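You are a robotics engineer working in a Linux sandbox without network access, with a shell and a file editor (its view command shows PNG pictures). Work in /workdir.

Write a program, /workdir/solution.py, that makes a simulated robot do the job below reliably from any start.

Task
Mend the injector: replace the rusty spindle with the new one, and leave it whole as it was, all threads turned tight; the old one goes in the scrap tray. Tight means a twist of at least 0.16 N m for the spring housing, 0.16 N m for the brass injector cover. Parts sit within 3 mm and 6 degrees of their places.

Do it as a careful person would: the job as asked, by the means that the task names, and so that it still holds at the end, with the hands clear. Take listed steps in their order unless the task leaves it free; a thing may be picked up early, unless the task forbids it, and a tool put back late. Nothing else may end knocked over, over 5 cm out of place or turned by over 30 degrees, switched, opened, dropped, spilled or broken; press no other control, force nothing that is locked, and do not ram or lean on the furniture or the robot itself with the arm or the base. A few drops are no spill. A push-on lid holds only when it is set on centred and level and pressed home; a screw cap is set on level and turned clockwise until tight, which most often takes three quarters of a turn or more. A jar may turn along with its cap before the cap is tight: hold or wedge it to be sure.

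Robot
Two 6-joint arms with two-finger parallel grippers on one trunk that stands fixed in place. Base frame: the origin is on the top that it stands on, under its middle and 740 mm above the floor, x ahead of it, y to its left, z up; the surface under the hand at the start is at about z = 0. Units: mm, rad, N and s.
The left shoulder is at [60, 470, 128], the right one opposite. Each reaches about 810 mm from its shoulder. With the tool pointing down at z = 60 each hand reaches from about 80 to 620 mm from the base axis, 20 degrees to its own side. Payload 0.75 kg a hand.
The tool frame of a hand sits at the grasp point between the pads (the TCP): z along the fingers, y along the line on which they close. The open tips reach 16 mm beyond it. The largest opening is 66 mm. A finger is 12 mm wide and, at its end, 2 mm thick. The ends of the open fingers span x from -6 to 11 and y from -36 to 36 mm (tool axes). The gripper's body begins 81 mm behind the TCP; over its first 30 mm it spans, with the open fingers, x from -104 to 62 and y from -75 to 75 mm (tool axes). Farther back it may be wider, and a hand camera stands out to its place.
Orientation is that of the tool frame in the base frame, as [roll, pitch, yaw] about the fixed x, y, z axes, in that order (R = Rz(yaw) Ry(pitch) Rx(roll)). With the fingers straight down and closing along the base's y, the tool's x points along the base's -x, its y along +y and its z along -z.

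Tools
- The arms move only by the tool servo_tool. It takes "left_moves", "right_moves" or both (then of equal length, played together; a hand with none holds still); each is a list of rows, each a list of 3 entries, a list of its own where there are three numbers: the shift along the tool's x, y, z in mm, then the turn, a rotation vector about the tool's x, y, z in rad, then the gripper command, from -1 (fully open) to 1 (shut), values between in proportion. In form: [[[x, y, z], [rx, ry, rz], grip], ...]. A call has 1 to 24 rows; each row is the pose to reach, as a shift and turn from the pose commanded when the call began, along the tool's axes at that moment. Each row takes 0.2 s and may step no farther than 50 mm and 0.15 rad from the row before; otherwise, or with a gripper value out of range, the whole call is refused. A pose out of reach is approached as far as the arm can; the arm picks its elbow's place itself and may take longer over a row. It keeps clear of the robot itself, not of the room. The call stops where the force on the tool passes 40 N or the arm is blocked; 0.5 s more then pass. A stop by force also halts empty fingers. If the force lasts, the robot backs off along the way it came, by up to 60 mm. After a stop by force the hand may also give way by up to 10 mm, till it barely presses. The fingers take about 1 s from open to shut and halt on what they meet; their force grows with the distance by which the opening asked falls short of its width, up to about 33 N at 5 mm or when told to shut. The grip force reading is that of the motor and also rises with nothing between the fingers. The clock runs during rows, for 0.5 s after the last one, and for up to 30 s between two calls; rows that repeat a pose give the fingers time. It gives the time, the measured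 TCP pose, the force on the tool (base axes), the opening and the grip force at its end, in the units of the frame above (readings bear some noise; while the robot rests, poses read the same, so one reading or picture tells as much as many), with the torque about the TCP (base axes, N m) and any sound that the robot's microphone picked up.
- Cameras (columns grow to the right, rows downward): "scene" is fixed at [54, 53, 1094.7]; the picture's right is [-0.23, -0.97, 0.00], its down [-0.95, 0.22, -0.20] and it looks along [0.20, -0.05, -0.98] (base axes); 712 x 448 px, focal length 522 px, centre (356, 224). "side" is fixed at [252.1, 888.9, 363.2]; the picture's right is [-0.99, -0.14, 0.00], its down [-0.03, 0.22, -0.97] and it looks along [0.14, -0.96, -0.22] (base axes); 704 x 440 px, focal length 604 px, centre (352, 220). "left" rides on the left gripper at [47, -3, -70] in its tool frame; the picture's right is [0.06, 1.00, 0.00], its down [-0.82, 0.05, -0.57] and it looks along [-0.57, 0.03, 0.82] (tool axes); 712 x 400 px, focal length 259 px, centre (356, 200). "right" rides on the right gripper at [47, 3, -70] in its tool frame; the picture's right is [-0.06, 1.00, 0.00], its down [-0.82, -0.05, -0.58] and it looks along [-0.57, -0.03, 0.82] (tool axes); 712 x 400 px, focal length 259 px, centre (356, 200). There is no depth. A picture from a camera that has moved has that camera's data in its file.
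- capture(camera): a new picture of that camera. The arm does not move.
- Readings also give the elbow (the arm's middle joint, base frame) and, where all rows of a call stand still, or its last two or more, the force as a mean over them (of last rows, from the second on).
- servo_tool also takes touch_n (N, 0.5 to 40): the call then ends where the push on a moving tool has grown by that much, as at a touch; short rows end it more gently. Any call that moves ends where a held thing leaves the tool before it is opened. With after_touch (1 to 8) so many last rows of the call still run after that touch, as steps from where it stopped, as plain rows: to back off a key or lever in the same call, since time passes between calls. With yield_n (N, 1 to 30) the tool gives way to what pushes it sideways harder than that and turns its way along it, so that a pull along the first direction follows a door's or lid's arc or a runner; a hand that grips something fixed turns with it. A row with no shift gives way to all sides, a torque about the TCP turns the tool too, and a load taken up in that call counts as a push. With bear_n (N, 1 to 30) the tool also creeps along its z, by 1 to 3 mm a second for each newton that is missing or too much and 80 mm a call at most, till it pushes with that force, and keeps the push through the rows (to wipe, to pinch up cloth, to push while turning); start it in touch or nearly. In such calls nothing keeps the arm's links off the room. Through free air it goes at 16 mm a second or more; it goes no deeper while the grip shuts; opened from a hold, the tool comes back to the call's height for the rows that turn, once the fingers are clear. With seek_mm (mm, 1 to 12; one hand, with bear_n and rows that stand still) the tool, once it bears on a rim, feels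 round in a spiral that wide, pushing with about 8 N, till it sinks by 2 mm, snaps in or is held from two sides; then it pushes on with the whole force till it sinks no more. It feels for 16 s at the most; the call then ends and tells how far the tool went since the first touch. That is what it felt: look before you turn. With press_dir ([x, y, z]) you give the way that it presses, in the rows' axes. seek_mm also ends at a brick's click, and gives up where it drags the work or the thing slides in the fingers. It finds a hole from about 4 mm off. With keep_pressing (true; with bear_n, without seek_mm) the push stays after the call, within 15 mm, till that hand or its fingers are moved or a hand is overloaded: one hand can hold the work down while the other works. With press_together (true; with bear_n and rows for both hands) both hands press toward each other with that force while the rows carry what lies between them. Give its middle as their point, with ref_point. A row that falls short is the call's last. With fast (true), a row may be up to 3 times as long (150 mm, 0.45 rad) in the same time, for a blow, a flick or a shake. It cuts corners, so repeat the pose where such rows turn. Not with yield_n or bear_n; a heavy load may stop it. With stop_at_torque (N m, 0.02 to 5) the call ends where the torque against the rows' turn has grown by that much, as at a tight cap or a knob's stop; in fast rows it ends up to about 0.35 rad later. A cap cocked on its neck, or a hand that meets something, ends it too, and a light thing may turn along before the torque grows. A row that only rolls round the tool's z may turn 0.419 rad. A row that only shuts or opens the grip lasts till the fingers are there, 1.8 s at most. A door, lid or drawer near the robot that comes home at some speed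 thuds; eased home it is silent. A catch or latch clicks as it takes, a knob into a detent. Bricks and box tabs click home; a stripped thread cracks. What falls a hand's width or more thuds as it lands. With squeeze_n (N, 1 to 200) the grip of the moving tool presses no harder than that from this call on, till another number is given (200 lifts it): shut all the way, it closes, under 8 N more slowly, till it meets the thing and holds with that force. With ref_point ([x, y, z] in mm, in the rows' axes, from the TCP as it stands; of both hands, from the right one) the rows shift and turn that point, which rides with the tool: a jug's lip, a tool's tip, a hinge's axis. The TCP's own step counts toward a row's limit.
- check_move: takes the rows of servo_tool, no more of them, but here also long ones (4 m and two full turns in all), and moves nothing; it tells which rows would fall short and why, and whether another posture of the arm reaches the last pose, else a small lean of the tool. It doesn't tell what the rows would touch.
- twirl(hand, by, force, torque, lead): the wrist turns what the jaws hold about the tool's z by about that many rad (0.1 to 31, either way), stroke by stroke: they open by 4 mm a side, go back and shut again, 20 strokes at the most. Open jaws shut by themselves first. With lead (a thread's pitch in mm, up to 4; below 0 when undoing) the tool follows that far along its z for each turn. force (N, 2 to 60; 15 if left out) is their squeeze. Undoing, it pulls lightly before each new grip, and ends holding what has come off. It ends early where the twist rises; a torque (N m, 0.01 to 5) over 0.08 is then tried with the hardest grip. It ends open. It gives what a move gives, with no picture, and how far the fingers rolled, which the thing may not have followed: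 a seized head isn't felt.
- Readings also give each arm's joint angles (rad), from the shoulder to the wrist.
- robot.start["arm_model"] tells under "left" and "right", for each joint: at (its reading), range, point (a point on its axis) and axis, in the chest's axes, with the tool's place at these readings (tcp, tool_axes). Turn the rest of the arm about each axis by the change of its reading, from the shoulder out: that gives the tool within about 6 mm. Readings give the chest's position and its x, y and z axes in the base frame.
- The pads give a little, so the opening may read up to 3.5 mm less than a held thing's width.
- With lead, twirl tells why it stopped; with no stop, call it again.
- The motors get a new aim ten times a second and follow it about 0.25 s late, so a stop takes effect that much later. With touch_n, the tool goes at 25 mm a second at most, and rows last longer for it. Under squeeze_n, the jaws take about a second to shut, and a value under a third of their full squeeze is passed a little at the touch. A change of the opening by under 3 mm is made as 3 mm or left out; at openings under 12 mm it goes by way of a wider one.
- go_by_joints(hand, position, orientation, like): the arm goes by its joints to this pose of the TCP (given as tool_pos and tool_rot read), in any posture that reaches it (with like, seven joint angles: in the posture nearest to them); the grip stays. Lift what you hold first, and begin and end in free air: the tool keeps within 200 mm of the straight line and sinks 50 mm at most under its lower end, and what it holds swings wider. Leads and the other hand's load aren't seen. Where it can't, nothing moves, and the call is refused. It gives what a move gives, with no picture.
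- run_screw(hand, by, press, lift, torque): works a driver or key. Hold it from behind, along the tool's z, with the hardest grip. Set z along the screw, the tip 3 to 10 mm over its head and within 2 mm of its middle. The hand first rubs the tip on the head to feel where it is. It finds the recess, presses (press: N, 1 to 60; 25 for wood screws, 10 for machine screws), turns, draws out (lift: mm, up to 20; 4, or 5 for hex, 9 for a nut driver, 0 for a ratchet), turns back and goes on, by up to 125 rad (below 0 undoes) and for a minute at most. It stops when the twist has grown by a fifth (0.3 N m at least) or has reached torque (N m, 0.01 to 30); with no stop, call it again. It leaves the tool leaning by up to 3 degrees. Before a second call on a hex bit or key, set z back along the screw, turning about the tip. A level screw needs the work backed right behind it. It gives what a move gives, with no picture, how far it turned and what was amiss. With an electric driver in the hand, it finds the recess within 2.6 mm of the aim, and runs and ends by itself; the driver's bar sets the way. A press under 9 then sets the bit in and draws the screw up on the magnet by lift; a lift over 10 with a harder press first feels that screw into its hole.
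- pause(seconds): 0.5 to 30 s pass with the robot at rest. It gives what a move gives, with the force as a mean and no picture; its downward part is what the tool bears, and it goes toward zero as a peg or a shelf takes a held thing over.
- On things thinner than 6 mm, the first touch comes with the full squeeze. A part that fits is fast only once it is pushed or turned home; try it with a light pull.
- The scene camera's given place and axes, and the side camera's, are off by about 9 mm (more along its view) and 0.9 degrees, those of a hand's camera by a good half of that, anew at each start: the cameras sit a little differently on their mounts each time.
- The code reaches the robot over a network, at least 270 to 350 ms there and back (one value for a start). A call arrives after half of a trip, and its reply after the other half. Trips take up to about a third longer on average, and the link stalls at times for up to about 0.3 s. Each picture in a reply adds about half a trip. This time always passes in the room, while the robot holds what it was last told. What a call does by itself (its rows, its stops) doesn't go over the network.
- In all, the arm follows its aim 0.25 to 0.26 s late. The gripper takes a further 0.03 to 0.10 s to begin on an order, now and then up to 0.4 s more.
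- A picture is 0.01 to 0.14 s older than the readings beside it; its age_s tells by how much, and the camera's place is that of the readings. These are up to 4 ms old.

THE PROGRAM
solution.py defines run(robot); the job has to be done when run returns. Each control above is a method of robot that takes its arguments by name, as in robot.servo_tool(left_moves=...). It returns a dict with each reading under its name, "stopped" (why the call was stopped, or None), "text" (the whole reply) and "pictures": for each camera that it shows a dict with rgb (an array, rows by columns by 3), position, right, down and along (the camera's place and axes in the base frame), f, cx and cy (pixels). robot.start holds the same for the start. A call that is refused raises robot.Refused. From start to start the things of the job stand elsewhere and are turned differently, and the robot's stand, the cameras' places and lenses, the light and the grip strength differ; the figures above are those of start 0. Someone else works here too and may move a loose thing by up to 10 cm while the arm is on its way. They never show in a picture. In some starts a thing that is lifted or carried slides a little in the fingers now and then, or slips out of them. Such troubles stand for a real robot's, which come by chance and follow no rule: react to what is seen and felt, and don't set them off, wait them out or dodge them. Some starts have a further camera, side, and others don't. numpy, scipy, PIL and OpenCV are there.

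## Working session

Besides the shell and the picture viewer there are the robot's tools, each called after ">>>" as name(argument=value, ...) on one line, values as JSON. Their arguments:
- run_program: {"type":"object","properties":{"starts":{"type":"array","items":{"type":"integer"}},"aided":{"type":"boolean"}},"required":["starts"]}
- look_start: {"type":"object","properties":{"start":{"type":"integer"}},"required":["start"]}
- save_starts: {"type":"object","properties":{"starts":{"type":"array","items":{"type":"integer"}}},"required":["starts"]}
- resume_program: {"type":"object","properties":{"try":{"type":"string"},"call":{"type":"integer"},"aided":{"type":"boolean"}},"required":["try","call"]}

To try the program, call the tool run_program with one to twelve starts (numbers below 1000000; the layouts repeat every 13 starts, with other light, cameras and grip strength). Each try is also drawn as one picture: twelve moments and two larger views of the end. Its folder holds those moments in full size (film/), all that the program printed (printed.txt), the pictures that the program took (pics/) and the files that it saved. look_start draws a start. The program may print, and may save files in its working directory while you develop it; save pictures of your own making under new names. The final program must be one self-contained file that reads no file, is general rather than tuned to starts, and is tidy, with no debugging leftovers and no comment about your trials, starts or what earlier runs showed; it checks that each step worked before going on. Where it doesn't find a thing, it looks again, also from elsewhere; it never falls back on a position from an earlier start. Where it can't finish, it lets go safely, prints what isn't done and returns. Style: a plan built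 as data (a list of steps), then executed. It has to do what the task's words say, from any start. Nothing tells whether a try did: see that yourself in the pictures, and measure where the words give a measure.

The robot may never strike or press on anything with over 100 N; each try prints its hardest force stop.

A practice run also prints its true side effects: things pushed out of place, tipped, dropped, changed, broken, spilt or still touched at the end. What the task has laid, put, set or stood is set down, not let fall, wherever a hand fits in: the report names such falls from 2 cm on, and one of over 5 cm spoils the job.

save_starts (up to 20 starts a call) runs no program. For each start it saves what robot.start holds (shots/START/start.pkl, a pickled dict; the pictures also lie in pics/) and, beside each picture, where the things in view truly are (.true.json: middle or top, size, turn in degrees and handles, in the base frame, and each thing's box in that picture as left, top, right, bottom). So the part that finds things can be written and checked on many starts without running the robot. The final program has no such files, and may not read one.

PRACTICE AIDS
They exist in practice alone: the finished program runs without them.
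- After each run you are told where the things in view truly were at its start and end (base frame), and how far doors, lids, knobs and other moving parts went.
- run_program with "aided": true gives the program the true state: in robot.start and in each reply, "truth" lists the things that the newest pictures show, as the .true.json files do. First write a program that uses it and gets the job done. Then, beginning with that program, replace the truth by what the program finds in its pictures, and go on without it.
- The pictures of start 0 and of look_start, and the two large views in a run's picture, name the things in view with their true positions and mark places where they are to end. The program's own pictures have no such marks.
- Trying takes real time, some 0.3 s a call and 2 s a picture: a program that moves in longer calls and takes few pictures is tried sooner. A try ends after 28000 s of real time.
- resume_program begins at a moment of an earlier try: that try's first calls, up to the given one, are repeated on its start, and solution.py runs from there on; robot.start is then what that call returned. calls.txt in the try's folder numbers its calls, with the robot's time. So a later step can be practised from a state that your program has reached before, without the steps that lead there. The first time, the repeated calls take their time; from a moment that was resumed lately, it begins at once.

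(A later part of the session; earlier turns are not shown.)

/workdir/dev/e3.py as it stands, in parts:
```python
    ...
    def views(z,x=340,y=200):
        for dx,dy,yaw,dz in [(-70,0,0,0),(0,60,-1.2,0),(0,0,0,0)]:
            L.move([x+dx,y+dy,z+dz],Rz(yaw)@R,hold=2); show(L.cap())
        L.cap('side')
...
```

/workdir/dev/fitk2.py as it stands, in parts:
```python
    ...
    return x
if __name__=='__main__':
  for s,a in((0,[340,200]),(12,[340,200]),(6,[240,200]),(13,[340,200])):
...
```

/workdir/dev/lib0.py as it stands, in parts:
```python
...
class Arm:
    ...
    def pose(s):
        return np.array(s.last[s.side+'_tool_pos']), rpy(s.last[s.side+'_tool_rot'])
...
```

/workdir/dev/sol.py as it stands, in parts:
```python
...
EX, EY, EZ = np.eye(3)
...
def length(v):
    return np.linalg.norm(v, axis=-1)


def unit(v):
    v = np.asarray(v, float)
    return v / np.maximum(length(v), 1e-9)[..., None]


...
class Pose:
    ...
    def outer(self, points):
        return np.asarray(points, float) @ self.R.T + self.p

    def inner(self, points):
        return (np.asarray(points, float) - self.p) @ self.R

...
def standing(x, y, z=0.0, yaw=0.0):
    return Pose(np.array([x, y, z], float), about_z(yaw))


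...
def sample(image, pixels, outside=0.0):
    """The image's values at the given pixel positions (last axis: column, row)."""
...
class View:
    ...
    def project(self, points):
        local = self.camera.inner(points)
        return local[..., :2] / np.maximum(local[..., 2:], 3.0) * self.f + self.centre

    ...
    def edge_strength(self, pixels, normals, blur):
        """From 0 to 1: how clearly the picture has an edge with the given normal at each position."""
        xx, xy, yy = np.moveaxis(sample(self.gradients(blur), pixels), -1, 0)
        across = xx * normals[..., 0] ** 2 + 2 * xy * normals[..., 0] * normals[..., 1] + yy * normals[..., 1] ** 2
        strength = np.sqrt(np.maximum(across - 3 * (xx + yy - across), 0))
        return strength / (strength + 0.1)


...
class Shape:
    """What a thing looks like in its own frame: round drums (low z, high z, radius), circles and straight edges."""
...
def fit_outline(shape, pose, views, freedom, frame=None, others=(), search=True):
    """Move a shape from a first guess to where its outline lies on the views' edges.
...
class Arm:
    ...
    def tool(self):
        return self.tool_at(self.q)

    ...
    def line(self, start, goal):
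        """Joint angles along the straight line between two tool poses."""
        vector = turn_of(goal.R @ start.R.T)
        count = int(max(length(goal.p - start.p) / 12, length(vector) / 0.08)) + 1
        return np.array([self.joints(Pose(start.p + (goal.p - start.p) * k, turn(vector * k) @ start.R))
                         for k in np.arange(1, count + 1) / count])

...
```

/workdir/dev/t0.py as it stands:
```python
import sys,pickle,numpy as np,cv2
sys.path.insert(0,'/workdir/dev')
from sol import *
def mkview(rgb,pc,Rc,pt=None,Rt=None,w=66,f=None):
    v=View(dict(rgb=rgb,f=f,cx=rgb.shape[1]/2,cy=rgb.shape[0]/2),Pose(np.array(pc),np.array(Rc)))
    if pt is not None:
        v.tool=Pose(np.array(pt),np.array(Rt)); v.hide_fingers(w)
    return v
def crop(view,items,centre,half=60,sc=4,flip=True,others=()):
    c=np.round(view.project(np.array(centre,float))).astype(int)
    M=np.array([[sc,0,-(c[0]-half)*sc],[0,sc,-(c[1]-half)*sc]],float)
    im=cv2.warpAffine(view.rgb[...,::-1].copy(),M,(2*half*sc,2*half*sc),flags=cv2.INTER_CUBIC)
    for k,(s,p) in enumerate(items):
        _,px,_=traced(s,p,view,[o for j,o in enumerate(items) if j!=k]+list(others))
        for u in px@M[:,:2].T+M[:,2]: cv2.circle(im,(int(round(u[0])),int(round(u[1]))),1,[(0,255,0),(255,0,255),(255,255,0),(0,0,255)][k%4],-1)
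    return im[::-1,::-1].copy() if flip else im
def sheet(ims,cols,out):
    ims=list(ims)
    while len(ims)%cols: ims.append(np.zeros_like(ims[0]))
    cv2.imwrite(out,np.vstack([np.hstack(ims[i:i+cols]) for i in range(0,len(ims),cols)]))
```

```bash
cd /workdir; cut -c1-260 runs/011_start0/printed.txt
```

```text
calibrate 45 2588 0.37 [ -0.     5.67  -3.05  38.18 -10.76   9.56   7.6    3.71   1.64   2.43  -4.21   5.15   2.96  -3.02   0.     0.  ]
True
axis [346.1  205.69  73.38] 0.72 [340.0, 200.0, 114.0]
   settled True [-0.46  0.56 -0.32]
stroke 65.80 [345.9  203.41 142.1 ] F [8.6, -10.4, -3.2] tw 0.07 w 46.50 31.30 ([340.0, 200.0, 115.0], 74.0, 0) []
stroke 74.80 [345.4  202.8  143.38] F [8.9, -9.5, -6.1] tw 0.09 w 46.80 33.40 ([340.0, 200.0, 116.0], -112.0, 0) []
stroke 83.90 [345.69 202.39 144.59] F [9.3, -11.4, -5.7] tw 0.09 w 47.00 32.20 ([340.0, 200.0, 116.0], 58.0, 0) []
stroke 92.80 [345.7  202.79 145.91] F [7.7, -10.1, -3.6] tw 0.08 w 46.80 32.80 ([340.0, 200.0, 117.0], -130.0, 0) []
stroke 101.50 [345.51 202.58 147.11] F [8.7, -9.4, -6.8] tw 0.09 w 47.00 33.40 ([340.0, 200.0, 118.0], 43.0, 0) []
stroke 110.20 [345.91 202.98 148.03] F [10.1, -11.5, -2.3] tw 0.06 w 47.00 32.60 ([340.0, 200.0, 119.0], -147.0, 0) []
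stroke 119.00 [344.62 205.1  149.12] F [5.4, -6.6, 2.2] tw 0.06 w 46.50 32.50 ([339.0, 202.0, 119.0], 26.0, 2) []
stroke 127.70 [344.23 204.79 150.12] F [2.0, -4.9, -0.6] tw 0.08 w 47.20 32.60 ([339.0, 201.0, 119.0], -162.0, 2) []
shut 132.50 [344.32 206.92 150.23] F [-0.1, -0.4, -0.6] tw -0.05 w 47.50 33.00 ([340.0, 201.0, 119.0], -158.0, 1) []
   inhand seat brass injector cover [-1.59 -0.72 72.52] [ 1.07  0.48 -0.  ] from [-1.45 -1.07 71.24] 0.80 200 ([340.0, 201.0, 119.0], -158.0, 1)
lifted 137.30 [344.19 207.28 225.38] F [-1.3, 1.6, -7.6] tw -0.02 w 47.50 32.60  []
   inhand up brass injector cover [-3.44  0.07 75.79] [-0.62 -1.77  0.  ] from [-1.59 -0.72 72.52] 0.81 210 ([339.0, 202.0, 191.0], -157.0, 1)
   inhand low brass injector cover [-3.89  0.21 76.38] [-0.09 -0.36  0.  ] from [-3.44  0.07 75.79] 0.80 210 ([402.0, 350.0, 54.0], -157.0, 0)
down 147.40 [404.36 354.65  73.82] F [0.7, -0.3, 7.9] tw -0.00 w 47.50 32.60 ([402.0, 348.0, 40.0], -157.0, 0) []
   foot [406.86 355.03  -2.61]
open 148.80 [404.57 354.34  73.53] F [0.9, 0.0, 2.2] tw -0.02 w 64.50 0.20 ([402.0, 348.0, 40.0], -157.0, 0) []
lifted 151.10 [404.   355.15 111.16] F [0.3, 0.7, -4.1] tw 0.00 w 64.50 0.10  []
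   parked [406.43 354.48   0.  ] 0.60 ([402.0, 348.0, 40.0], -157.0, 0)
   settled True [ 0.66 -0.45  0.5 ]
stroke 180.40 [345.98 205.01 136.49] F [-3.4, 3.5, -0.4] tw -0.02 w 34.80 32.60 None []
stroke 188.90 [346.09 205.22 136.58] F [-3.0, 2.6, 4.8] tw 0.03 w 35.20 33.30 None []
stroke 197.60 [346.49 205.63 136.59] F [-1.6, 1.9, 5.2] tw 0.04 w 35.00 33.40 None []
stroke 206.30 [345.99 204.5  136.59] F [1.1, 0.2, 1.5] tw 0.05 w 34.80 32.90 None []
stroke 214.70 [346.29 205.62 136.79] F [-0.3, 2.1, 5.5] tw 0.05 w 35.20 32.90 None []
stroke 223.50 [346.19 204.82 137.48] F [-1.0, 2.1, 1.8] tw 0.05 w 34.80 33.40 None []
stroke 232.30 [346.19 204.82 137.87] F [-2.6, 3.4, -0.1] tw 0.01 w 35.00 32.80 None []
stroke 241.10 [346.39 204.62 138.57] F [-2.4, 1.7, -0.8] tw 0.02 w 35.20 33.20 None []
shut 245.80 [346.   205.13 138.37] F [-1.0, 1.4, -0.3] tw 0.02 w 35.00 33.50 None []
   inhand seat spring housing [-1.45 -0.07 50.59] [0.17 0.1  0.  ] from [-1.18  0.05 49.36] 0.80 135 None
lifted 250.00 [346.79 204.92 206.07] F [0.6, 0.1, -7.1] tw 0.02 w 35.00 33.40  []
   inhand up spring housing [-1.58 -0.06 51.15] [-0.07  0.01  0.  ] from [-1.45 -0.07 50.59] 0.80 136 ([340.0, 200.0, 188.0], -167.0, 0)
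   inhand low spring housing [-0.91 -0.04 50.36] [-0.09 -0.26 -0.  ] from [-1.58 -0.06 51.15] 0.82 135 ([322.0, 350.0, 45.0], -167.0, 1)
down 261.20 [327.07 354.21  49.81] F [-1.7, 3.4, 14.2] tw -0.04 w 34.80 33.00 ([323.0, 349.0, 32.0], -167.0, 0) []
   foot [327.54 354.55  -0.55]
open 262.60 [326.86 353.97  46.91] F [0.7, -0.8, 2.9] tw 0.02 w 51.80 0.20 ([323.0, 349.0, 32.0], -167.0, 0) []
lifted 264.80 [325.29 354.45  85.45] F [-0.6, -0.4, -5.0] tw 0.02 w 51.80 0.00  []
   parked [326.7  354.84   0.  ] 0.72 ([323.0, 349.0, 32.0], -167.0, 0)
   seen bronze spring collar [345.54 205.69 130.09] 0.76 ([340.0, 200.0, 136.0], -90.0, 0)
   at [ 0.46  0.19 -0.81]
shut 292.80 [348.2  206.18 147.8 ] F [0.6, -1.3, 7.4] tw 0.01 w 19.80 33.10 ([340.0, 201.0, 136.0], -90.0, 1) []
lifted 295.00 [347.56 207.84 172.62] F [0.2, 0.0, -4.8] tw 0.03 w 19.80 32.60  []
   inhand up bronze spring collar [ 0.17  0.94 21.82] [-0.64 -4.29 -0.  ] from [ 2.68  0.   17.71] 0.71 105 ([339.0, 203.0, 160.0], -90.0, 0)
   inhand low bronze spring collar [-0.09  1.13 22.3 ] [-0.92 -0.5  -0.  ] from [ 0.17  0.94 21.82] 0.79 105 ([250.0, 350.0, 21.0], -90.0, 5)
down 306.40 [257.36 354.37  18.08] F [-1.5, 0.0, 12.7] tw 0.03 w 19.80 32.80 ([250.0, 350.0, 6.0], -89.0, 3) []
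   foot [255.89 355.14  -4.18]
open 308.00 [256.93 354.54  16.39] F [2.1, -1.3, 9.8] tw 0.01 w 36.80 0.10 ([250.0, 350.0, 6.0], -89.0, 0) []
lifted 310.20 [255.53 355.78  55.87] F [0.0, 0.7, -4.4] tw -0.03 w 36.80 0.00  []
   parked [253.9  354.55   0.  ] 0.85 ([250.0, 350.0, 6.0], -89.0, 0)
   seen blue pressure spring [345.88 206.95 103.42] 0.70 ([340.0, 201.0, 118.0], -90.0, 0)
   at [ 0.45  0.36 -0.71]
shut 338.90 [347.83 206.91 128.67] F [-0.5, -1.1, 2.7] tw -0.02 w 18.50 33.30 ([339.0, 202.0, 118.0], -90.0, 1) []
lifted 342.20 [347.17 207.85 178.47] F [-0.1, 0.9, -4.1] tw -0.02 w 18.50 32.90  []
   inhand up blue pressure spring [-2.28  1.63 33.34] [-0.39  6.43  0.  ] from [ 1.88  0.   25.26] 0.74 92 ([339.0, 203.0, 168.0], -90.0, 0)
   inhand low blue pressure spring [-2.78  1.97 33.25] [-0.15 -1.1  -0.  ] from [-2.28  1.63 33.34] 0.70 91 ([215.0, 280.0, 34.0], -90.0, 7)
down 353.40 [221.08 284.06  28.28] F [1.0, -1.1, 3.1] tw -0.04 w 18.50 33.00 ([215.0, 280.0, 17.0], -90.0, 7) []
   foot [227.62 285.72  -4.46]
open 354.80 [220.98 284.55  27.88] F [0.4, -2.0, 4.2] tw -0.00 w 35.50 0.10 ([219.0, 280.0, 13.0], -90.0, 0) []
lifted 357.00 [221.62 285.61  66.48] F [0.4, 0.9, -4.2] tw 0.04 w 35.50 0.10  []
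   parked [223.5  284.68   0.  ] 0.61 ([219.0, 280.0, 13.0], -90.0, 0)
   seen rusty spindle [345.38 206.11  64.6 ] 0.75 ([340.0, 200.0, 102.0], -90.0, 0)
   at [ 1.45 -1.49 -0.68]
shut 392.90 [349.23 204.74 131.32] F [-5.0, 4.8, 0.8] tw 0.01 w 8.50 32.70 ([340.0, 200.0, 102.0], -90.0, 0) []
lifted 396.20 [349.47 204.54 182.72] F [0.1, 0.7, -5.5] tw 0.01 w 8.50 33.00  []
   inhand up rusty spindle [ 3.85  0.58 70.87] [ 0.52  3.12 -0.  ] from [ 3.45  0.   66.74] 0.71 114 ([340.0, 200.0, 153.0], -90.0, 1)
   inhand low rusty spindle [ 2.92  0.57 69.56] [ 0.   -1.89  0.  ] from [ 3.85  0.58 70.87] 0.77 100 ([208.0, 180.0, 55.0], -90.0, 3)
down 408.30 [217.22 185.08  69.53] F [0.5, -1.0, 2.6] tw 0.01 w 8.50 32.90 ([210.0, 181.0, 39.0], -90.0, 4) []
   foot [218.25 185.78  -0.08]
open 409.70 [217.41 185.55  68.56] F [1.1, -1.3, 2.9] tw -0.01 w 25.50 0.00 ([175.0, 179.0, 10.0], -86.0, 99) []
lifted 411.90 [216.8  187.41 105.62] F [0.7, -0.1, -5.2] tw 0.00 w 25.50 0.00  []
   parked [220.21 184.41   0.  ] 0.11 ([175.0, 179.0, 10.0], -86.0, 99)
   seen new spindle [292.39 134.22   0.27] 0.65 ([286.0, 129.0, 38.0], 158.0, 0)
   at [-0.    0.16 -0.05]
shut 473.40 [294.89 134.87  67.68] F [1.3, -1.1, 8.0] tw 0.02 w 8.50 33.10 ([286.0, 130.0, 37.0], 158.0, 1) []
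lifted 475.60 [294.28 136.08  90.88] F [-0.5, 0.7, -4.1] tw 0.03 w 8.50 33.20  []
   inhand up new spindle [-3.11  1.54 61.01] [-1.59 -8.9   0.  ] from [ 2.57  0.   67.41] 0.76 69 ([285.0, 132.0, 61.0], 158.0, 0)
   inhand over new spindle [-6.92  1.5  58.42] [-0.46 -8.29 -0.  ] from [-3.11  1.54 61.01] 0.73 75 ([341.0, 199.0, 137.0], 165.0, 9)
   settled True [ 0.33 -0.46  1.11]
   want 93 foot [ 5.22 -1.2  98.21] [7.5, -2.5, 15.3] ([342.0, 199.0, 129.0], 165.0, 22)
   want 85 foot [-3.54 -0.15 80.77] [1.7, -0.8, 3.5] ([333.0, 200.0, 113.0], 164.0, 28)
   want 77 foot [-5.25 -0.84 74.1 ] [-0.3, -1.4, 4.4] ([331.0, 200.0, 107.0], 165.0, 31)
   want 69 foot [ 0.25 -0.75 70.28] [4.1, -4.0, 14.0] ([332.0, 200.0, 106.0], 162.0, 42)
   want 61 foot [ 5.5  -0.35 66.29] [7.5, -5.0, 17.4] ([334.0, 200.0, 106.0], 156.0, 53)
open 501.10 [357.62 210.14 112.28] F [0.2, -1.2, 2.2] tw -0.01 w 25.80 0.00 ([337.0, 201.0, 104.0], 24.0, 106) []
left 506.30 [344.51 208.62 170.48] F [2.1, -2.0, -1.7] tw -0.01 w 65.80 0.10 ([335.0, 203.0, 104.0], 13.0, 106) []
   seen blue pressure spring [223.78 288.2   -0.36] 0.11 ([275.0, 267.0, 13.0], -90.0, 0)
   at [0.27 0.06 0.23]
shut 534.70 [226.05 288.54  25.25] F [2.3, -3.1, -2.8] tw 0.02 w 0.00 25.60 ([275.0, 267.0, 13.0], -90.0, 0) []
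lifted 537.00 [224.07 290.19  54.31] F [-0.1, -0.3, -4.3] tw -0.02 w 0.00 25.90  []
   inhand up blue pressure spring [ 2.36  0.   25.6 ] [ 0. -0. -0.] from [ 2.36  0.   25.6 ] 0.00 6 ([275.0, 267.0, 13.0], -90.0, 0)
   inhand over blue pressure spring [-5.32  1.03 22.75] [-0.45 -5.    0.  ] from [ 2.36  0.   25.6 ] 0.19 12 None
   settled True [-0.03 -0.42  0.13]
   want 136 foot [  1.46  -0.09 138.87] [3.7, -2.5, 2.6] ([275.0, 267.0, 13.0], -90.0, 0)
   want 128 foot [  0.38  -0.71 126.97] [1.5, -0.9, 2.4] ([275.0, 267.0, 13.0], -90.0, 0)
   want 120 foot [ -0.28  -0.69 116.61] [1.3, -0.3, 2.5] ([275.0, 267.0, 13.0], -90.0, 0)
   want 112 foot [ -0.5    0.37 108.39] [1.8, -1.2, 3.9] ([275.0, 267.0, 13.0], -90.0, 0)
   want 102 foot [  0.93  -2.55 105.43] [3.1, -3.7, 11.8] ([275.0, 267.0, 13.0], -90.0, 0)
open 564.10 [345.12 205.44 127.92] F [0.3, 2.1, 13.1] tw -0.04 w 36.50 1.70 ([275.0, 267.0, 13.0], -90.0, 0) []
left 568.50 [344.3  207.9  176.78] F [2.4, -1.4, -2.2] tw -0.02 w 66.00 0.10 ([275.0, 267.0, 13.0], -90.0, 0) []
   seen bronze spring collar [254.06 354.65  -0.56] 0.82 ([250.0, 350.0, 6.0], -89.0, 0)
   at [ 0.22 -0.53 -0.11]
shut 593.20 [254.72 354.41  18.18] F [0.0, -0.9, 3.2] tw 0.01 w 19.80 32.40 ([250.0, 350.0, 6.0], -89.0, 0) []
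lifted 595.40 [253.94 355.75  46.74] F [0.4, 0.4, -4.9] tw -0.03 w 19.80 32.80  []
   inhand up bronze spring collar [-1.18  1.09 21.16] [-1.21 -4.36  0.  ] from [ 0.53  0.   18.75] 0.71 103 ([249.0, 352.0, 34.0], -89.0, 0)
   inhand over bronze spring collar [-1.72  0.77 23.2 ] [-1.06 -0.78 -0.  ] from [-1.18  1.09 21.16] 0.68 106 ([339.0, 198.0, 156.0], -89.0, 5)
   settled True [-0.47 -0.02  1.73]
   want 136 foot [ -0.22  -0.   138.33] [1.8, -2.0, 3.2] ([338.0, 200.0, 149.0], -89.0, 6)
   want 127 foot [ -0.52   0.35 127.33] [1.3, -0.5, 3.9] ([338.0, 200.0, 138.0], -89.0, 6)
open 619.70 [346.07 206.15 148.87] F [-1.0, 0.2, -0.1] tw 0.02 w 36.80 0.00 ([88.0, 120.0, 11.0], -167.0, 90) ['heard: thud']
left 623.90 [346.2  205.57 181.5 ] F [0.3, -0.5, -2.8] tw -0.03 w 65.80 0.10 ([-248.0, 213.0, -734.0], 178.0, 180) ['heard: thud, thud']
   seen spring housing [326.59 354.97  -0.48] 0.68 ([323.0, 349.0, 32.0], -167.0, 0)
   at [-0.48  0.22 -1.18]
shut 649.20 [326.01 354.98  48.61] F [1.3, -1.1, 7.7] tw 0.01 w 34.80 32.90 ([323.0, 350.0, 32.0], -168.0, 0) []
lifted 651.40 [324.64 355.54  76.69] F [0.5, 0.6, -7.2] tw -0.01 w 34.80 32.90  []
   inhand up spring housing [-1.8   0.76 49.23] [ 0.04 -0.11  0.  ] from [-0.71  0.   49.09] 0.80 129 ([321.0, 351.0, 60.0], -168.0, 0)
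   inhand over spring housing [-1.22  0.55 50.04] [0.11 0.33 0.  ] from [-1.8   0.76 49.23] 0.80 134 ([339.0, 199.0, 182.0], -168.0, 0)
   settled True [-0.9   0.13  0.75]
   want 138 foot [  1.1   -1.91 137.88] [3.7, -3.7, 0.4] ([341.0, 198.0, 172.0], -168.0, 0)
   want 130 foot [  0.83  -0.09 131.22] [3.5, -4.9, -0.3] ([340.0, 200.0, 165.0], -168.0, 0)
   want 122 foot [ -0.99  -0.06 121.75] [1.4, -0.9, 1.3] ([339.0, 200.0, 155.0], -168.0, 0)
   want 114 foot [ -0.91  -0.06 112.97] [-0.4, -0.1, 1.0] ([339.0, 200.0, 146.0], -168.0, 0)
   want 106 foot [ -0.24   0.26 104.57] [1.8, -0.3, 1.6] ([339.0, 200.0, 138.0], -168.0, 0)
   want 98 foot [-0.26  1.1  96.19] [1.0, -0.5, 0.7] ([339.0, 201.0, 130.0], -168.0, 0)
   want 90 foot [-0.38  0.47 88.91] [1.4, -1.1, 1.7] ([339.0, 200.0, 123.0], -168.0, 1)
   want 86 foot [ 0.1   0.31 87.37] [0.6, -0.9, 10.6] ([340.0, 200.0, 121.0], -168.0, 0)
back 687.30 [344.58 195.82 135.62] F [10.4, -16.4, -2.8] tw 0.33 w 32.20 32.60 ([340.0, 200.0, 121.0], -166.0, 0) []
stroke 693.70 [344.99 215.42 134.2 ] F [-5.5, 13.9, 9.7] tw -0.03 w 31.50 33.10 ([340.0, 200.0, 120.0], 27.0, 0) []
stroke 704.60 [346.16 203.64 130.76] F [2.8, -2.8, 1.1] tw -0.08 w 34.80 32.90 ([340.0, 200.0, 119.0], -143.0, 0) []
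stroke 715.00 [345.87 203.94 129.77] F [0.7, -2.6, 0.6] tw -0.02 w 35.20 33.20 ([340.0, 200.0, 119.0], 51.0, 0) []
stroke 725.70 [345.87 204.75 129.17] F [1.5, -0.4, 0.0] tw -0.05 w 34.80 32.60 ([340.0, 200.0, 118.0], -120.0, 0) []
stroke 736.20 [345.96 204.76 128.56] F [0.5, -0.4, 1.1] tw -0.05 w 35.20 32.60 ([340.0, 200.0, 117.0], 72.0, 0) []
stroke 746.80 [346.16 204.76 127.86] F [3.5, -2.6, 0.7] tw -0.03 w 34.80 34.00 ([340.0, 200.0, 117.0], -98.0, 0) []
stroke 756.00 [345.16 205.08 127.53] F [0.7, 0.3, 0.3] tw 0.27 w 34.80 33.00 ([340.0, 200.0, 116.0], -159.0, 0) ['stopped in row 10 (left hand): the torque grew by the amount asked; the commanded pose is now the measured one']
pause 757.80 [345.16 205.08 127.53] F [1.5, 0.6, 0.6] tw 0.24 w 34.80 32.40 ([340.0, 200.0, 116.0], -159.0, 0) []
open 759.40 [345.26 205.08 127.53] F [0.0, 0.8, -0.5] tw 0.04 w 51.80 0.10 ([340.0, 200.0, 116.0], -159.0, 0) []
left 763.90 [346.59 206.97 185.34] F [1.0, 1.0, -3.7] tw -0.03 w 65.80 0.00 ([340.0, 200.0, 116.0], -159.0, 0) []
   seen brass injector cover [406.43 354.71  -1.42] 0.64 ([402.0, 348.0, 40.0], -157.0, 0)
   at [-0.35 -0.18 -0.96]
shut 788.50 [405.59 354.53  62.65] F [-1.3, -0.4, 5.0] tw -0.01 w 47.50 32.90 ([402.0, 349.0, 40.0], -158.0, 0) []
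lifted 790.70 [403.81 355.44  85.04] F [-0.4, 0.6, -8.8] tw -0.03 w 47.50 32.70  []
   inhand up brass injector cover [-1.92  0.57 63.86] [ 0.06 -0.28  0.  ] from [-1.11  0.   64.06] 0.83 167 ([400.0, 349.0, 63.0], -157.0, 1)
   inhand over brass injector cover [-1.48  0.55 64.34] [-0.01  0.39 -0.  ] from [-1.92  0.57 63.86] 0.79 165 ([339.0, 199.0, 197.0], -158.0, 0)
   settled False [-0.3   1.66 -0.34]
   want 145 foot [ -0.1   -0.07 145.25] [3.8, -2.6, 0.2] ([339.0, 200.0, 187.0], -158.0, 0)
   want 137 foot [ -0.62  -0.73 136.92] [3.1, -2.1, 0.3] ([339.0, 199.0, 179.0], -157.0, 0)
   want 129 foot [  0.19   0.09 130.25] [0.8, -1.1, -0.9] ([339.0, 200.0, 172.0], -157.0, 0)
   want 121 foot [  0.78  -0.28 121.24] [-0.5, -0.6, -1.0] ([340.0, 200.0, 163.0], -157.0, 0)
   want 113 foot [ -0.36  -0.23 113.24] [2.0, -0.2, 0.9] ([339.0, 200.0, 155.0], -158.0, 0)
   want 105 foot [ -0.44   0.06 104.63] [2.0, -0.8, 0.4] ([339.0, 200.0, 146.0], -158.0, 0)
   want 97 foot [ 0.72 -1.03 96.93] [1.2, -1.1, -0.3] ([340.0, 199.0, 138.0], -158.0, 0)
   want 89 foot [ 0.64  0.51 87.82] [0.4, 0.0, 0.0] ([340.0, 200.0, 129.0], -158.0, 0)
   want 81 foot [ 0.01  1.01 79.82] [0.9, -0.8, -0.2] ([339.0, 201.0, 121.0], -158.0, 0)
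   want 76 foot [ 0.26 -0.27 77.33] [0.4, 0.1, 11.9] ([340.0, 200.0, 119.0], -158.0, 0)
back 832.10 [344.17 190.16 140.76] F [10.5, -19.5, -3.3] tw 0.65 w 41.50 32.40 ([340.0, 200.0, 119.0], -156.0, 0) []
stroke 834.50 [332.65 195.81 139.8 ] F [0.6, -0.6, -3.0] tw 0.10 w 41.20 30.80 ([340.0, 200.0, 119.0], 156.0, 0) ['stopped in row 7 (left hand): the torque grew by the amount asked; the commanded pose is now the measured one']
pause 836.30 [331.56 194.89 140.09] F [-2.4, 0.6, -2.2] tw -0.03 w 40.20 27.80 ([340.0, 200.0, 119.0], 154.0, 0) []
open 837.90 [332.65 195.81 139.99] F [-0.4, 1.2, -0.9] tw -0.04 w 64.20 0.00 ([340.0, 200.0, 119.0], 154.0, 0) []
left 846.10 [347.18 207.99 186.06] F [0.3, -0.1, -3.1] tw -0.03 w 64.20 0.00 ([340.0, 200.0, 119.0], 154.0, 0) []
```

View /workdir/runs/011_start0/film.png

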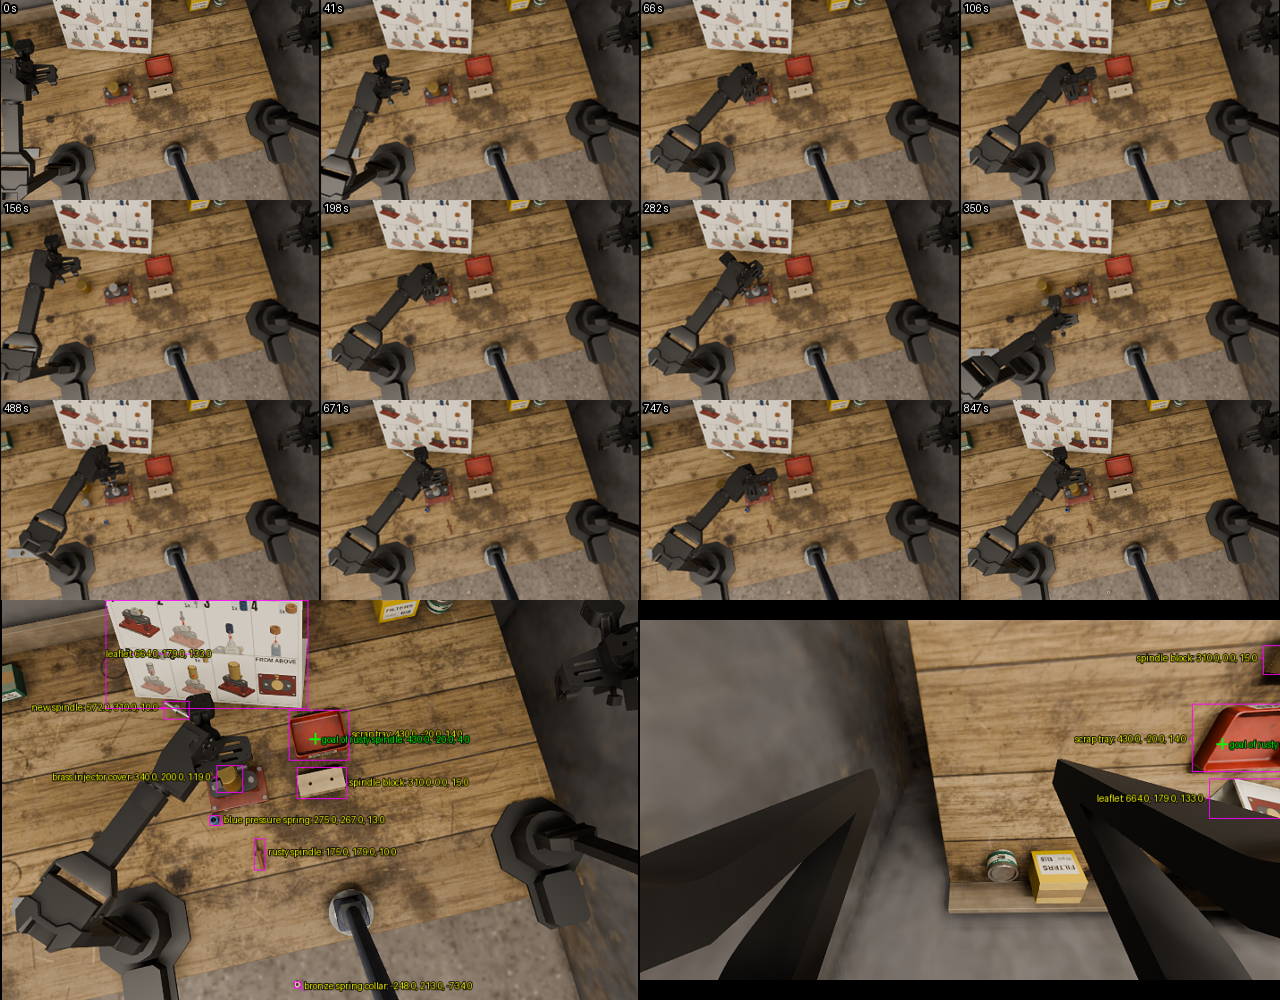

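```bash
cd /workdir; cat >> dev/t0.py <<'EOF'
def load(run):
    D=pickle.load(open(f'/workdir/runs/{run}/views.pkl','rb')); V=[]
    for d in D:
        v=mkview(d['rgb'],*d['cam'],*d['tool'],d['w'],d['f']); v.tag=d['tag']; v.truth=d['truth']; v.w=d['w']; v.q=d['q']; V.append(v)
    return V
def label(im,t):
    cv2.putText(im,str(t),(4,14),0,0.45,(0,255,255),1); return im
EOF
cd dev; python3 - <<'EOF'
from t0 import *
V=load('011_start0')
for i,v in enumerate(V): print(i,v.tag,v.tool.p.round(0),end=' | ')
I=[i for i,v in enumerate(V) if 'held' in v.tag or 'aligned' in v.tag]
I=[i for i in I if not V[i].tag.startswith('low')]
sheet([label(crop(V[i],[],V[i].tool.outer([0,0,25]),80,2.5 if 0 else 2),f'{i} {V[i].tag}') for i in I[:20]],5,'/workdir/m0.png')
EOF
```

```text
0 survey [325. 263. 310.] | 1 survey [325. 119. 308.] | 2 survey [348. 101. 236.] | 3 survey [348. 201. 216.] | 4 survey [347. 203. 221.] | 5 survey [288. 201. 218.] | 6 survey [347. 144. 220.] | 7 survey [346. 202. 236.] | 8 survey [327. 203. 240.] | 9 survey [325. 334. 160.] | 10 seat held brass injector cover [344. 207. 150.] | 11 up held brass injector cover [344. 207. 226.] | 12 low held brass injector cover [404. 356.  88.] | 13 parked brass injector cover [404. 355. 112.] | 14 seat held spring housing [346. 205. 139.] | 15 up held spring housing [347. 205. 206.] | 16 low held spring housing [326. 355.  63.] | 17 parked spring housing [326. 354.  87.] | 18 before bronze spring collar [346. 205. 196.] | 19 before bronze spring collar [346. 206. 192.] | 20 before bronze spring collar [344. 206. 192.] | 21 up held bronze spring collar [347. 208. 173.] | 22 low held bronze spring collar [257. 354.  33.] | 23 parked bronze spring collar [256. 355.  57.] | 24 before blue pressure spring [346. 205. 175.] |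 25 before blue pressure spring [346. 205. 172.] | 26 before blue pressure spring [345. 206. 174.] | 27 up held blue pressure spring [347. 208. 179.] | 28 low held blue pressure spring [220. 284.  45.] | 29 parked blue pressure spring [221. 285.  68.] | 30 before rusty spindle [346. 204. 178.] | 31 before rusty spindle [347. 207. 173.] | 32 before rusty spindle [345. 205. 174.] | 33 up held rusty spindle [349. 204. 184.] | 34 low held rusty spindle [216. 184.  85.] | 35 parked rusty spindle [217. 187. 108.] | 36 bore [346. 204. 143.] | 37 bore [349. 204. 143.] | 38 bore [346. 205. 141.] | 39 bore [345. 206. 139.] | 40 bore [345. 207. 141.] | 41 bore [347. 204. 141.] | 42 before new spindle [292. 133. 116.] | 43 before new spindle [293. 134. 109.] | 44 before new spindle [292. 135. 110.] | 45 up held new spindle [294. 136.  91.] | 46 over held new spindle [353. 206. 166.] | 47 aligned new spindle [357. 206. 158.] | 48 inserted new spindle [361. 207. 124.] | 49 fitted new spindle [344. 208. 171.] | 50 before blue pressure spring [221. 286.  70.] | 51 before blue pressure spring [222. 285.  68.] | 52 before blue pressure spring [223. 285.  69.] | 53 up held blue pressure spring [224. 290.  55.] | 54 over held blue pressure spring [349. 205. 171.] | 55 aligned blue pressure spring [342. 204. 165.] | 56 inserted blue pressure spring [343. 202. 128.] | 57 fitted blue pressure spring [344. 208. 177.] | 58 before bronze spring collar [255. 355.  65.] | 59 before bronze spring collar [252. 355.  63.] | 60 before bronze spring collar [252. 355.  63.] | 61 up held bronze spring collar [254. 356.  47.] | 62 over held bronze spring collar [347. 203. 168.] | 63 aligned bronze spring collar [346. 206. 167.] | 64 inserted bronze spring collar [346. 206. 151.] | 65 fitted bronze spring collar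 [346. 205. 182.] | 66 before spring housing [327. 355.  97.] | 67 before spring housing [326. 355.  94.] | 68 before spring housing [325. 354.  94.] | 69 up held spring housing [325. 356.  77.] | 70 over held spring housing [344. 204. 199.] | 71 aligned spring housing [344. 205. 195.] | 72 inserted spring housing [345. 205. 138.] | 73 fitted spring housing [346. 207. 186.] | 74 before brass injector cover [407. 355. 113.] | 75 before brass injector cover [406. 355. 108.] | 76 before brass injector cover [404. 354. 107.] | 77 up held brass injector cover [404. 355.  85.] | 78 over held brass injector cover [344. 204. 220.] | 79 aligned brass injector cover [345. 207. 215.] | 80 inserted brass injector cover [345. 205. 142.] | 81 fitted brass injector cover [347. 208. 186.] | 
```

View /workdir/m0.png

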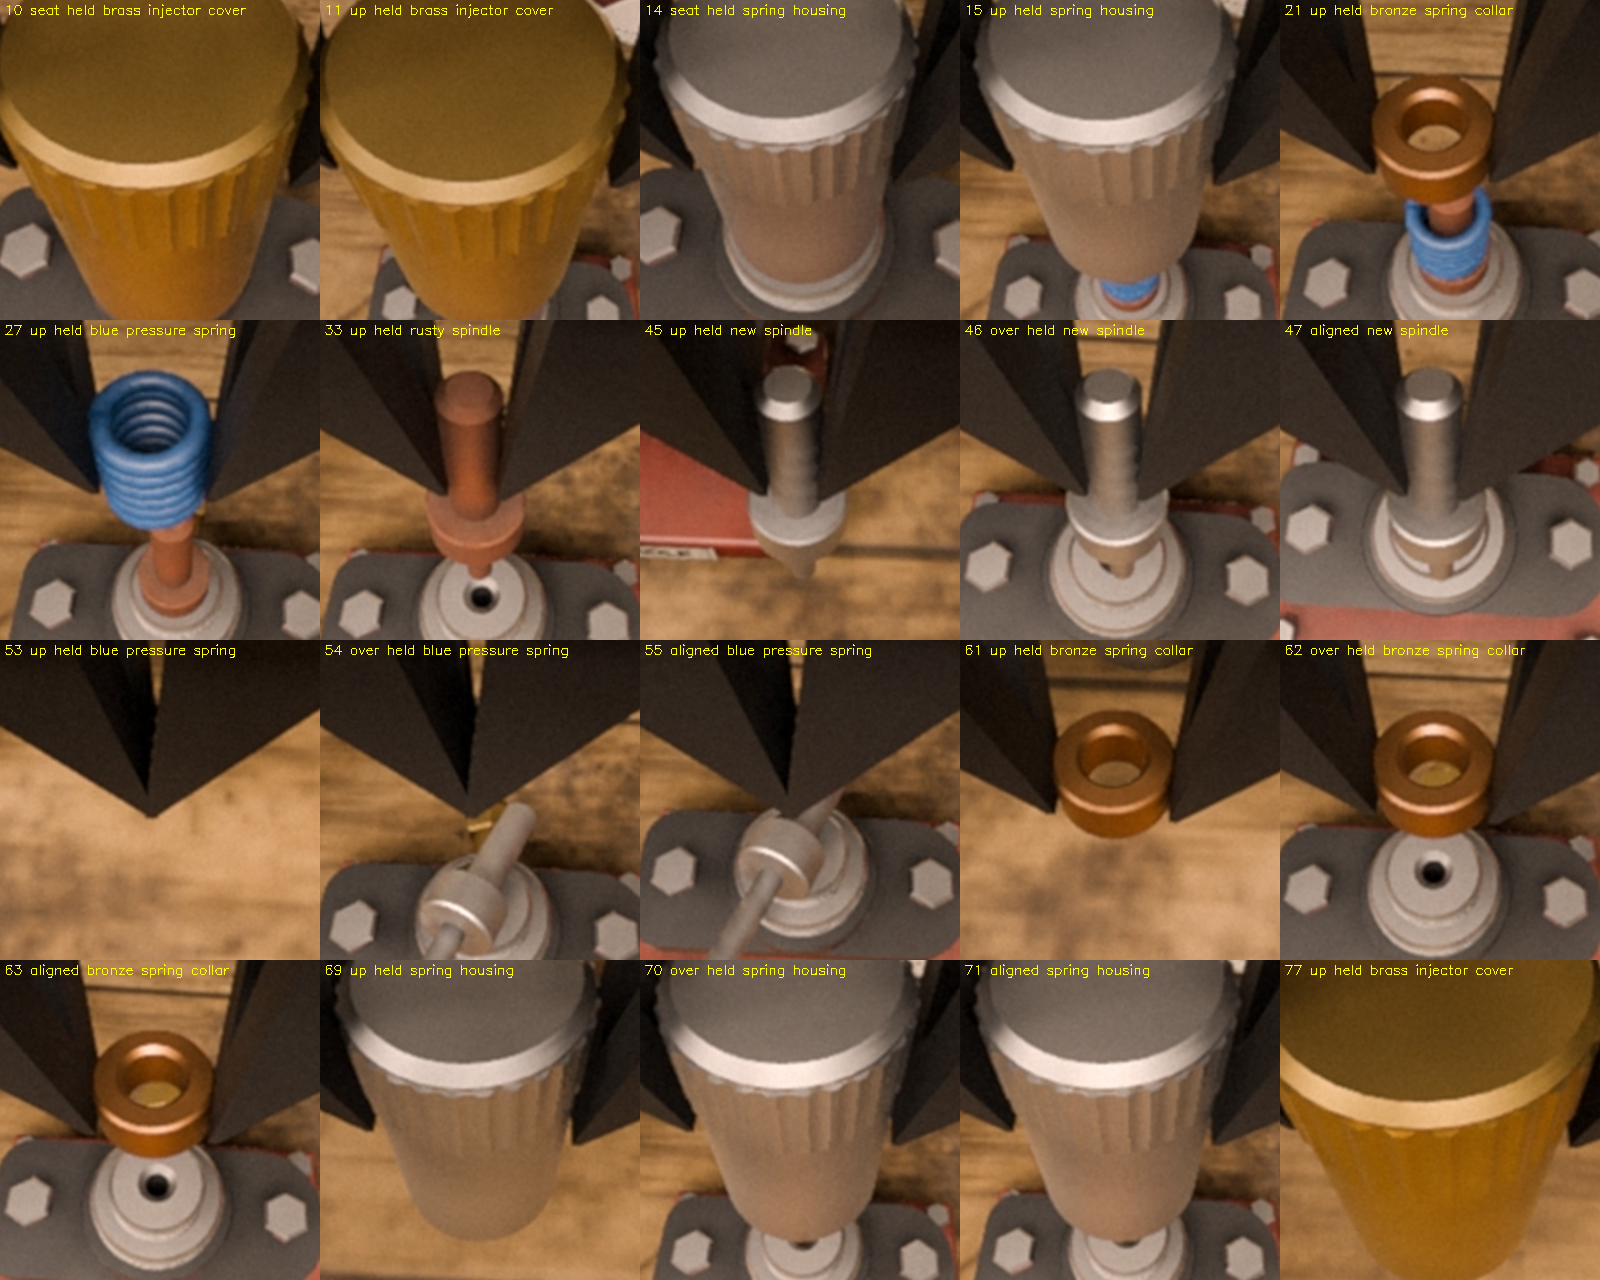

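```bash
cd /workdir/dev; python3 - <<'EOF'
from t0 import *
V=load('011_start0')
A=np.array([346.0,205.7,0]); S=np.array([292.39,134.22,0])
ims=[label(crop(V[i],[],S+[0,0,45],40,5),i) for i in (42,43,44)]
ims+=[label(crop(V[i],[],A+[0,0,100],40,5),i) for i in (54,55,49)]
ims+=[label(crop(V[i],[],A+[0,0,115],50,4),i) for i in (30,31)]
ims+=[label(crop(V[i],[],A+[0,0,90],66,3),i) for i in (36,38,40,41)]
ims=[cv2.resize(i,(400,400)) for i in ims]
sheet(ims,4,'/workdir/m0.png')
EOF
```

```text
(no output)
```

View /workdir/m0.png

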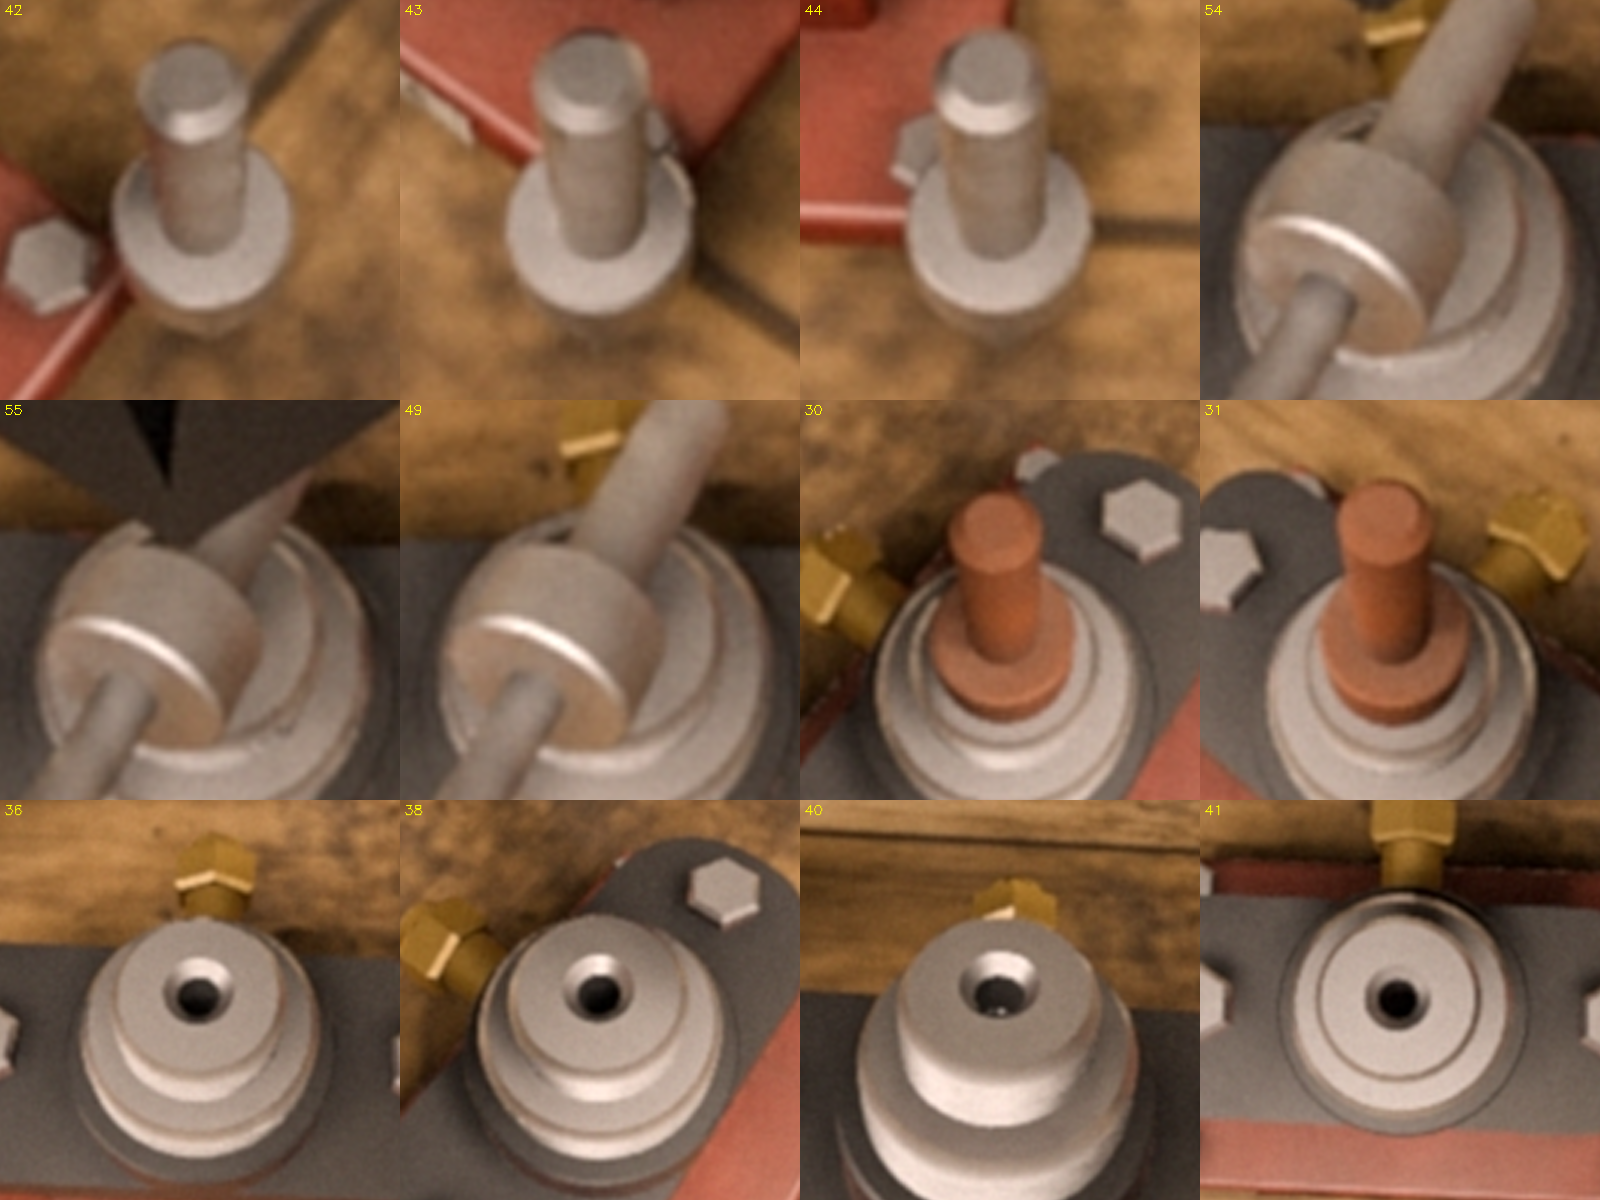

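```bash
cd /workdir/dev; cat > t2.py <<'EOF'
from t0 import *
from scipy.ndimage import maximum_filter
def rzmap(views,pose,rs,zs,half=None):
    out=np.zeros((len(zs),len(rs))); sil=np.zeros_like(out)
    for v in views:
        eye=pose.inner(v.camera.p); b=np.arctan2(eye[1],eye[0])
        a=b+(np.linspace(-1.5,1.5,24) if half=='near' else np.linspace(0,2*np.pi,48,endpoint=False))
        R,Z,Aa=np.meshgrid(rs,zs,a)
        R,Z,Aa=R,Z,Aa
        P=np.stack([R*np.cos(Aa),R*np.sin(Aa),Z],-1); T=np.stack([-np.sin(Aa),np.cos(Aa),0*Aa],-1)
        px=v.project(pose.outer(P)); n=unit(v.project(pose.outer(P+0.3*T))-px)[...,::-1]*[1,-1]
        out+=(v.edge_strength(px,n,0.7)*sample(v.clear,px)).mean(-1)
        R,Z=np.meshgrid(rs,zs)
        for s in (1,-1):
            Aa=b+s*np.arccos(np.clip(R/length(eye[:2]),-1,1)); P=np.stack([R*np.cos(Aa),R*np.sin(Aa),Z],-1)
            px=v.project(pose.outer(P)); n=unit(v.project(pose.outer(P+0.3*EZ))-px)[...,::-1]*[1,-1]
            sil+=v.edge_strength(px,n,0.7)*sample(v.clear,px)/2
    return out/len(views),sil/len(views)
def show(name,views,pose,rmax,z0,z1):
    rs=np.arange(1.5,rmax,0.1); zs=np.arange(z0,z1,0.2)
    full,sil=rzmap(views,pose,rs,zs); near,_=rzmap(views,pose,rs,zs,'near')
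    print(name)
    for nm,m in (('full',full),('near',near)):
        pk=np.argwhere((m==maximum_filter(m,(11,11)))); pk=sorted(pk,key=lambda p:-m[tuple(p)])[:8]
        print('  ',nm,' '.join('(r%.1f z%.1f %.2f)'%(rs[j],zs[i],m[i,j]) for i,j in pk))
    ims=[cv2.resize(np.clip(m[::-1]*330,0,255).astype(np.uint8),(len(rs),len(zs)*2)) for m in (full,near,sil)]
    im=cv2.cvtColor(np.hstack(ims),cv2.COLOR_GRAY2BGR)
    for z in range(int(np.ceil(z0/5))*5,int(z1),5):
        y=int((z1-z)*10); cv2.line(im,(0,y),(8,y),(0,255,255)); cv2.putText(im,str(z),(10,y+4),0,0.35,(0,255,255))
    for k in range(3):
        for r in range(2,int(rmax),2): x=int(k*len(rs)+(r-1.5)*10); cv2.line(im,(x,0),(x,8 if r%10 else 16),(0,255,255))
    return cv2.copyMakeBorder(im,0,max(0,860-im.shape[0]),0,6,0,value=(0,0,255))[:860]
if __name__=='__main__':
    V=load('011_start0')
    S=standing(292.39,134.22); A=standing(346,205.7)
    BORE=Shape('b',[(84,96,14)],[(0,0,96,14),(0,0,96,5.7)],step=1)
    F=fit_outline(BORE,A,V[36:42],[2,2,2,0,0,0]); print(F)
    A=standing(*F.pose.p[:2])
    ims=[show('bore',V[36:42],A,27,55,104),show('new',V[42:45]+V[:10],S,13,-3,80),show('rusty',V[30:33],standing(345.38,206.11,64),13,25,80)]
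    cv2.imwrite('/workdir/m0.png',np.hstack(ims))
EOF
python3 t2.py
```

```text
Fit(pose=Pose(p=array([345.89, 205.59,  -3.35]), R=array([[1., 0., 0.],
       [0., 1., 0.],
       [0., 0., 1.]])), support=0.6687667357370574, extent=862)
bore
   full (r3.3 z90.4 0.81) (r20.7 z79.4 0.58) (r19.8 z81.8 0.58) (r18.8 z84.6 0.57) (r5.6 z93.8 0.55) (r12.6 z94.0 0.53) (r13.8 z92.2 0.51) (r23.5 z73.4 0.49)
   near (r3.1 z90.0 0.79) (r5.3 z93.0 0.69) (r20.0 z73.0 0.64) (r23.5 z70.4 0.51) (r19.9 z82.4 0.50) (r18.7 z84.8 0.50) (r19.0 z86.0 0.50) (r12.5 z93.6 0.48)
new
   full (r10.1 z39.4 0.50) (r4.9 z72.4 0.41) (r3.4 z75.4 0.41) (r5.1 z42.6 0.28) (r9.2 z54.2 0.23) (r6.0 z24.0 0.19) (r9.7 z61.2 0.18) (r3.9 z17.6 0.18)
   near (r10.0 z39.2 0.61) (r4.7 z40.8 0.42) (r3.5 z69.0 0.37) (r4.9 z73.0 0.35) (r3.3 z75.4 0.33) (r4.1 z8.0 0.20) (r4.4 z9.6 0.20) (r4.5 z11.0 0.20)
rusty
   full (r4.8 z72.4 0.59) (r10.7 z37.0 0.55) (r3.2 z75.4 0.39) (r12.6 z32.4 0.36) (r12.9 z29.0 0.35) (r5.3 z43.2 0.35) (r4.9 z41.4 0.35) (r5.3 z50.2 0.30)
   near (r9.8 z31.4 0.76) (r5.0 z73.2 0.60) (r4.9 z41.4 0.59) (r12.7 z26.4 0.40) (r12.7 z32.2 0.37) (r3.7 z44.8 0.28) (r3.2 z75.8 0.21) (r10.6 z59.4 0.14)
```

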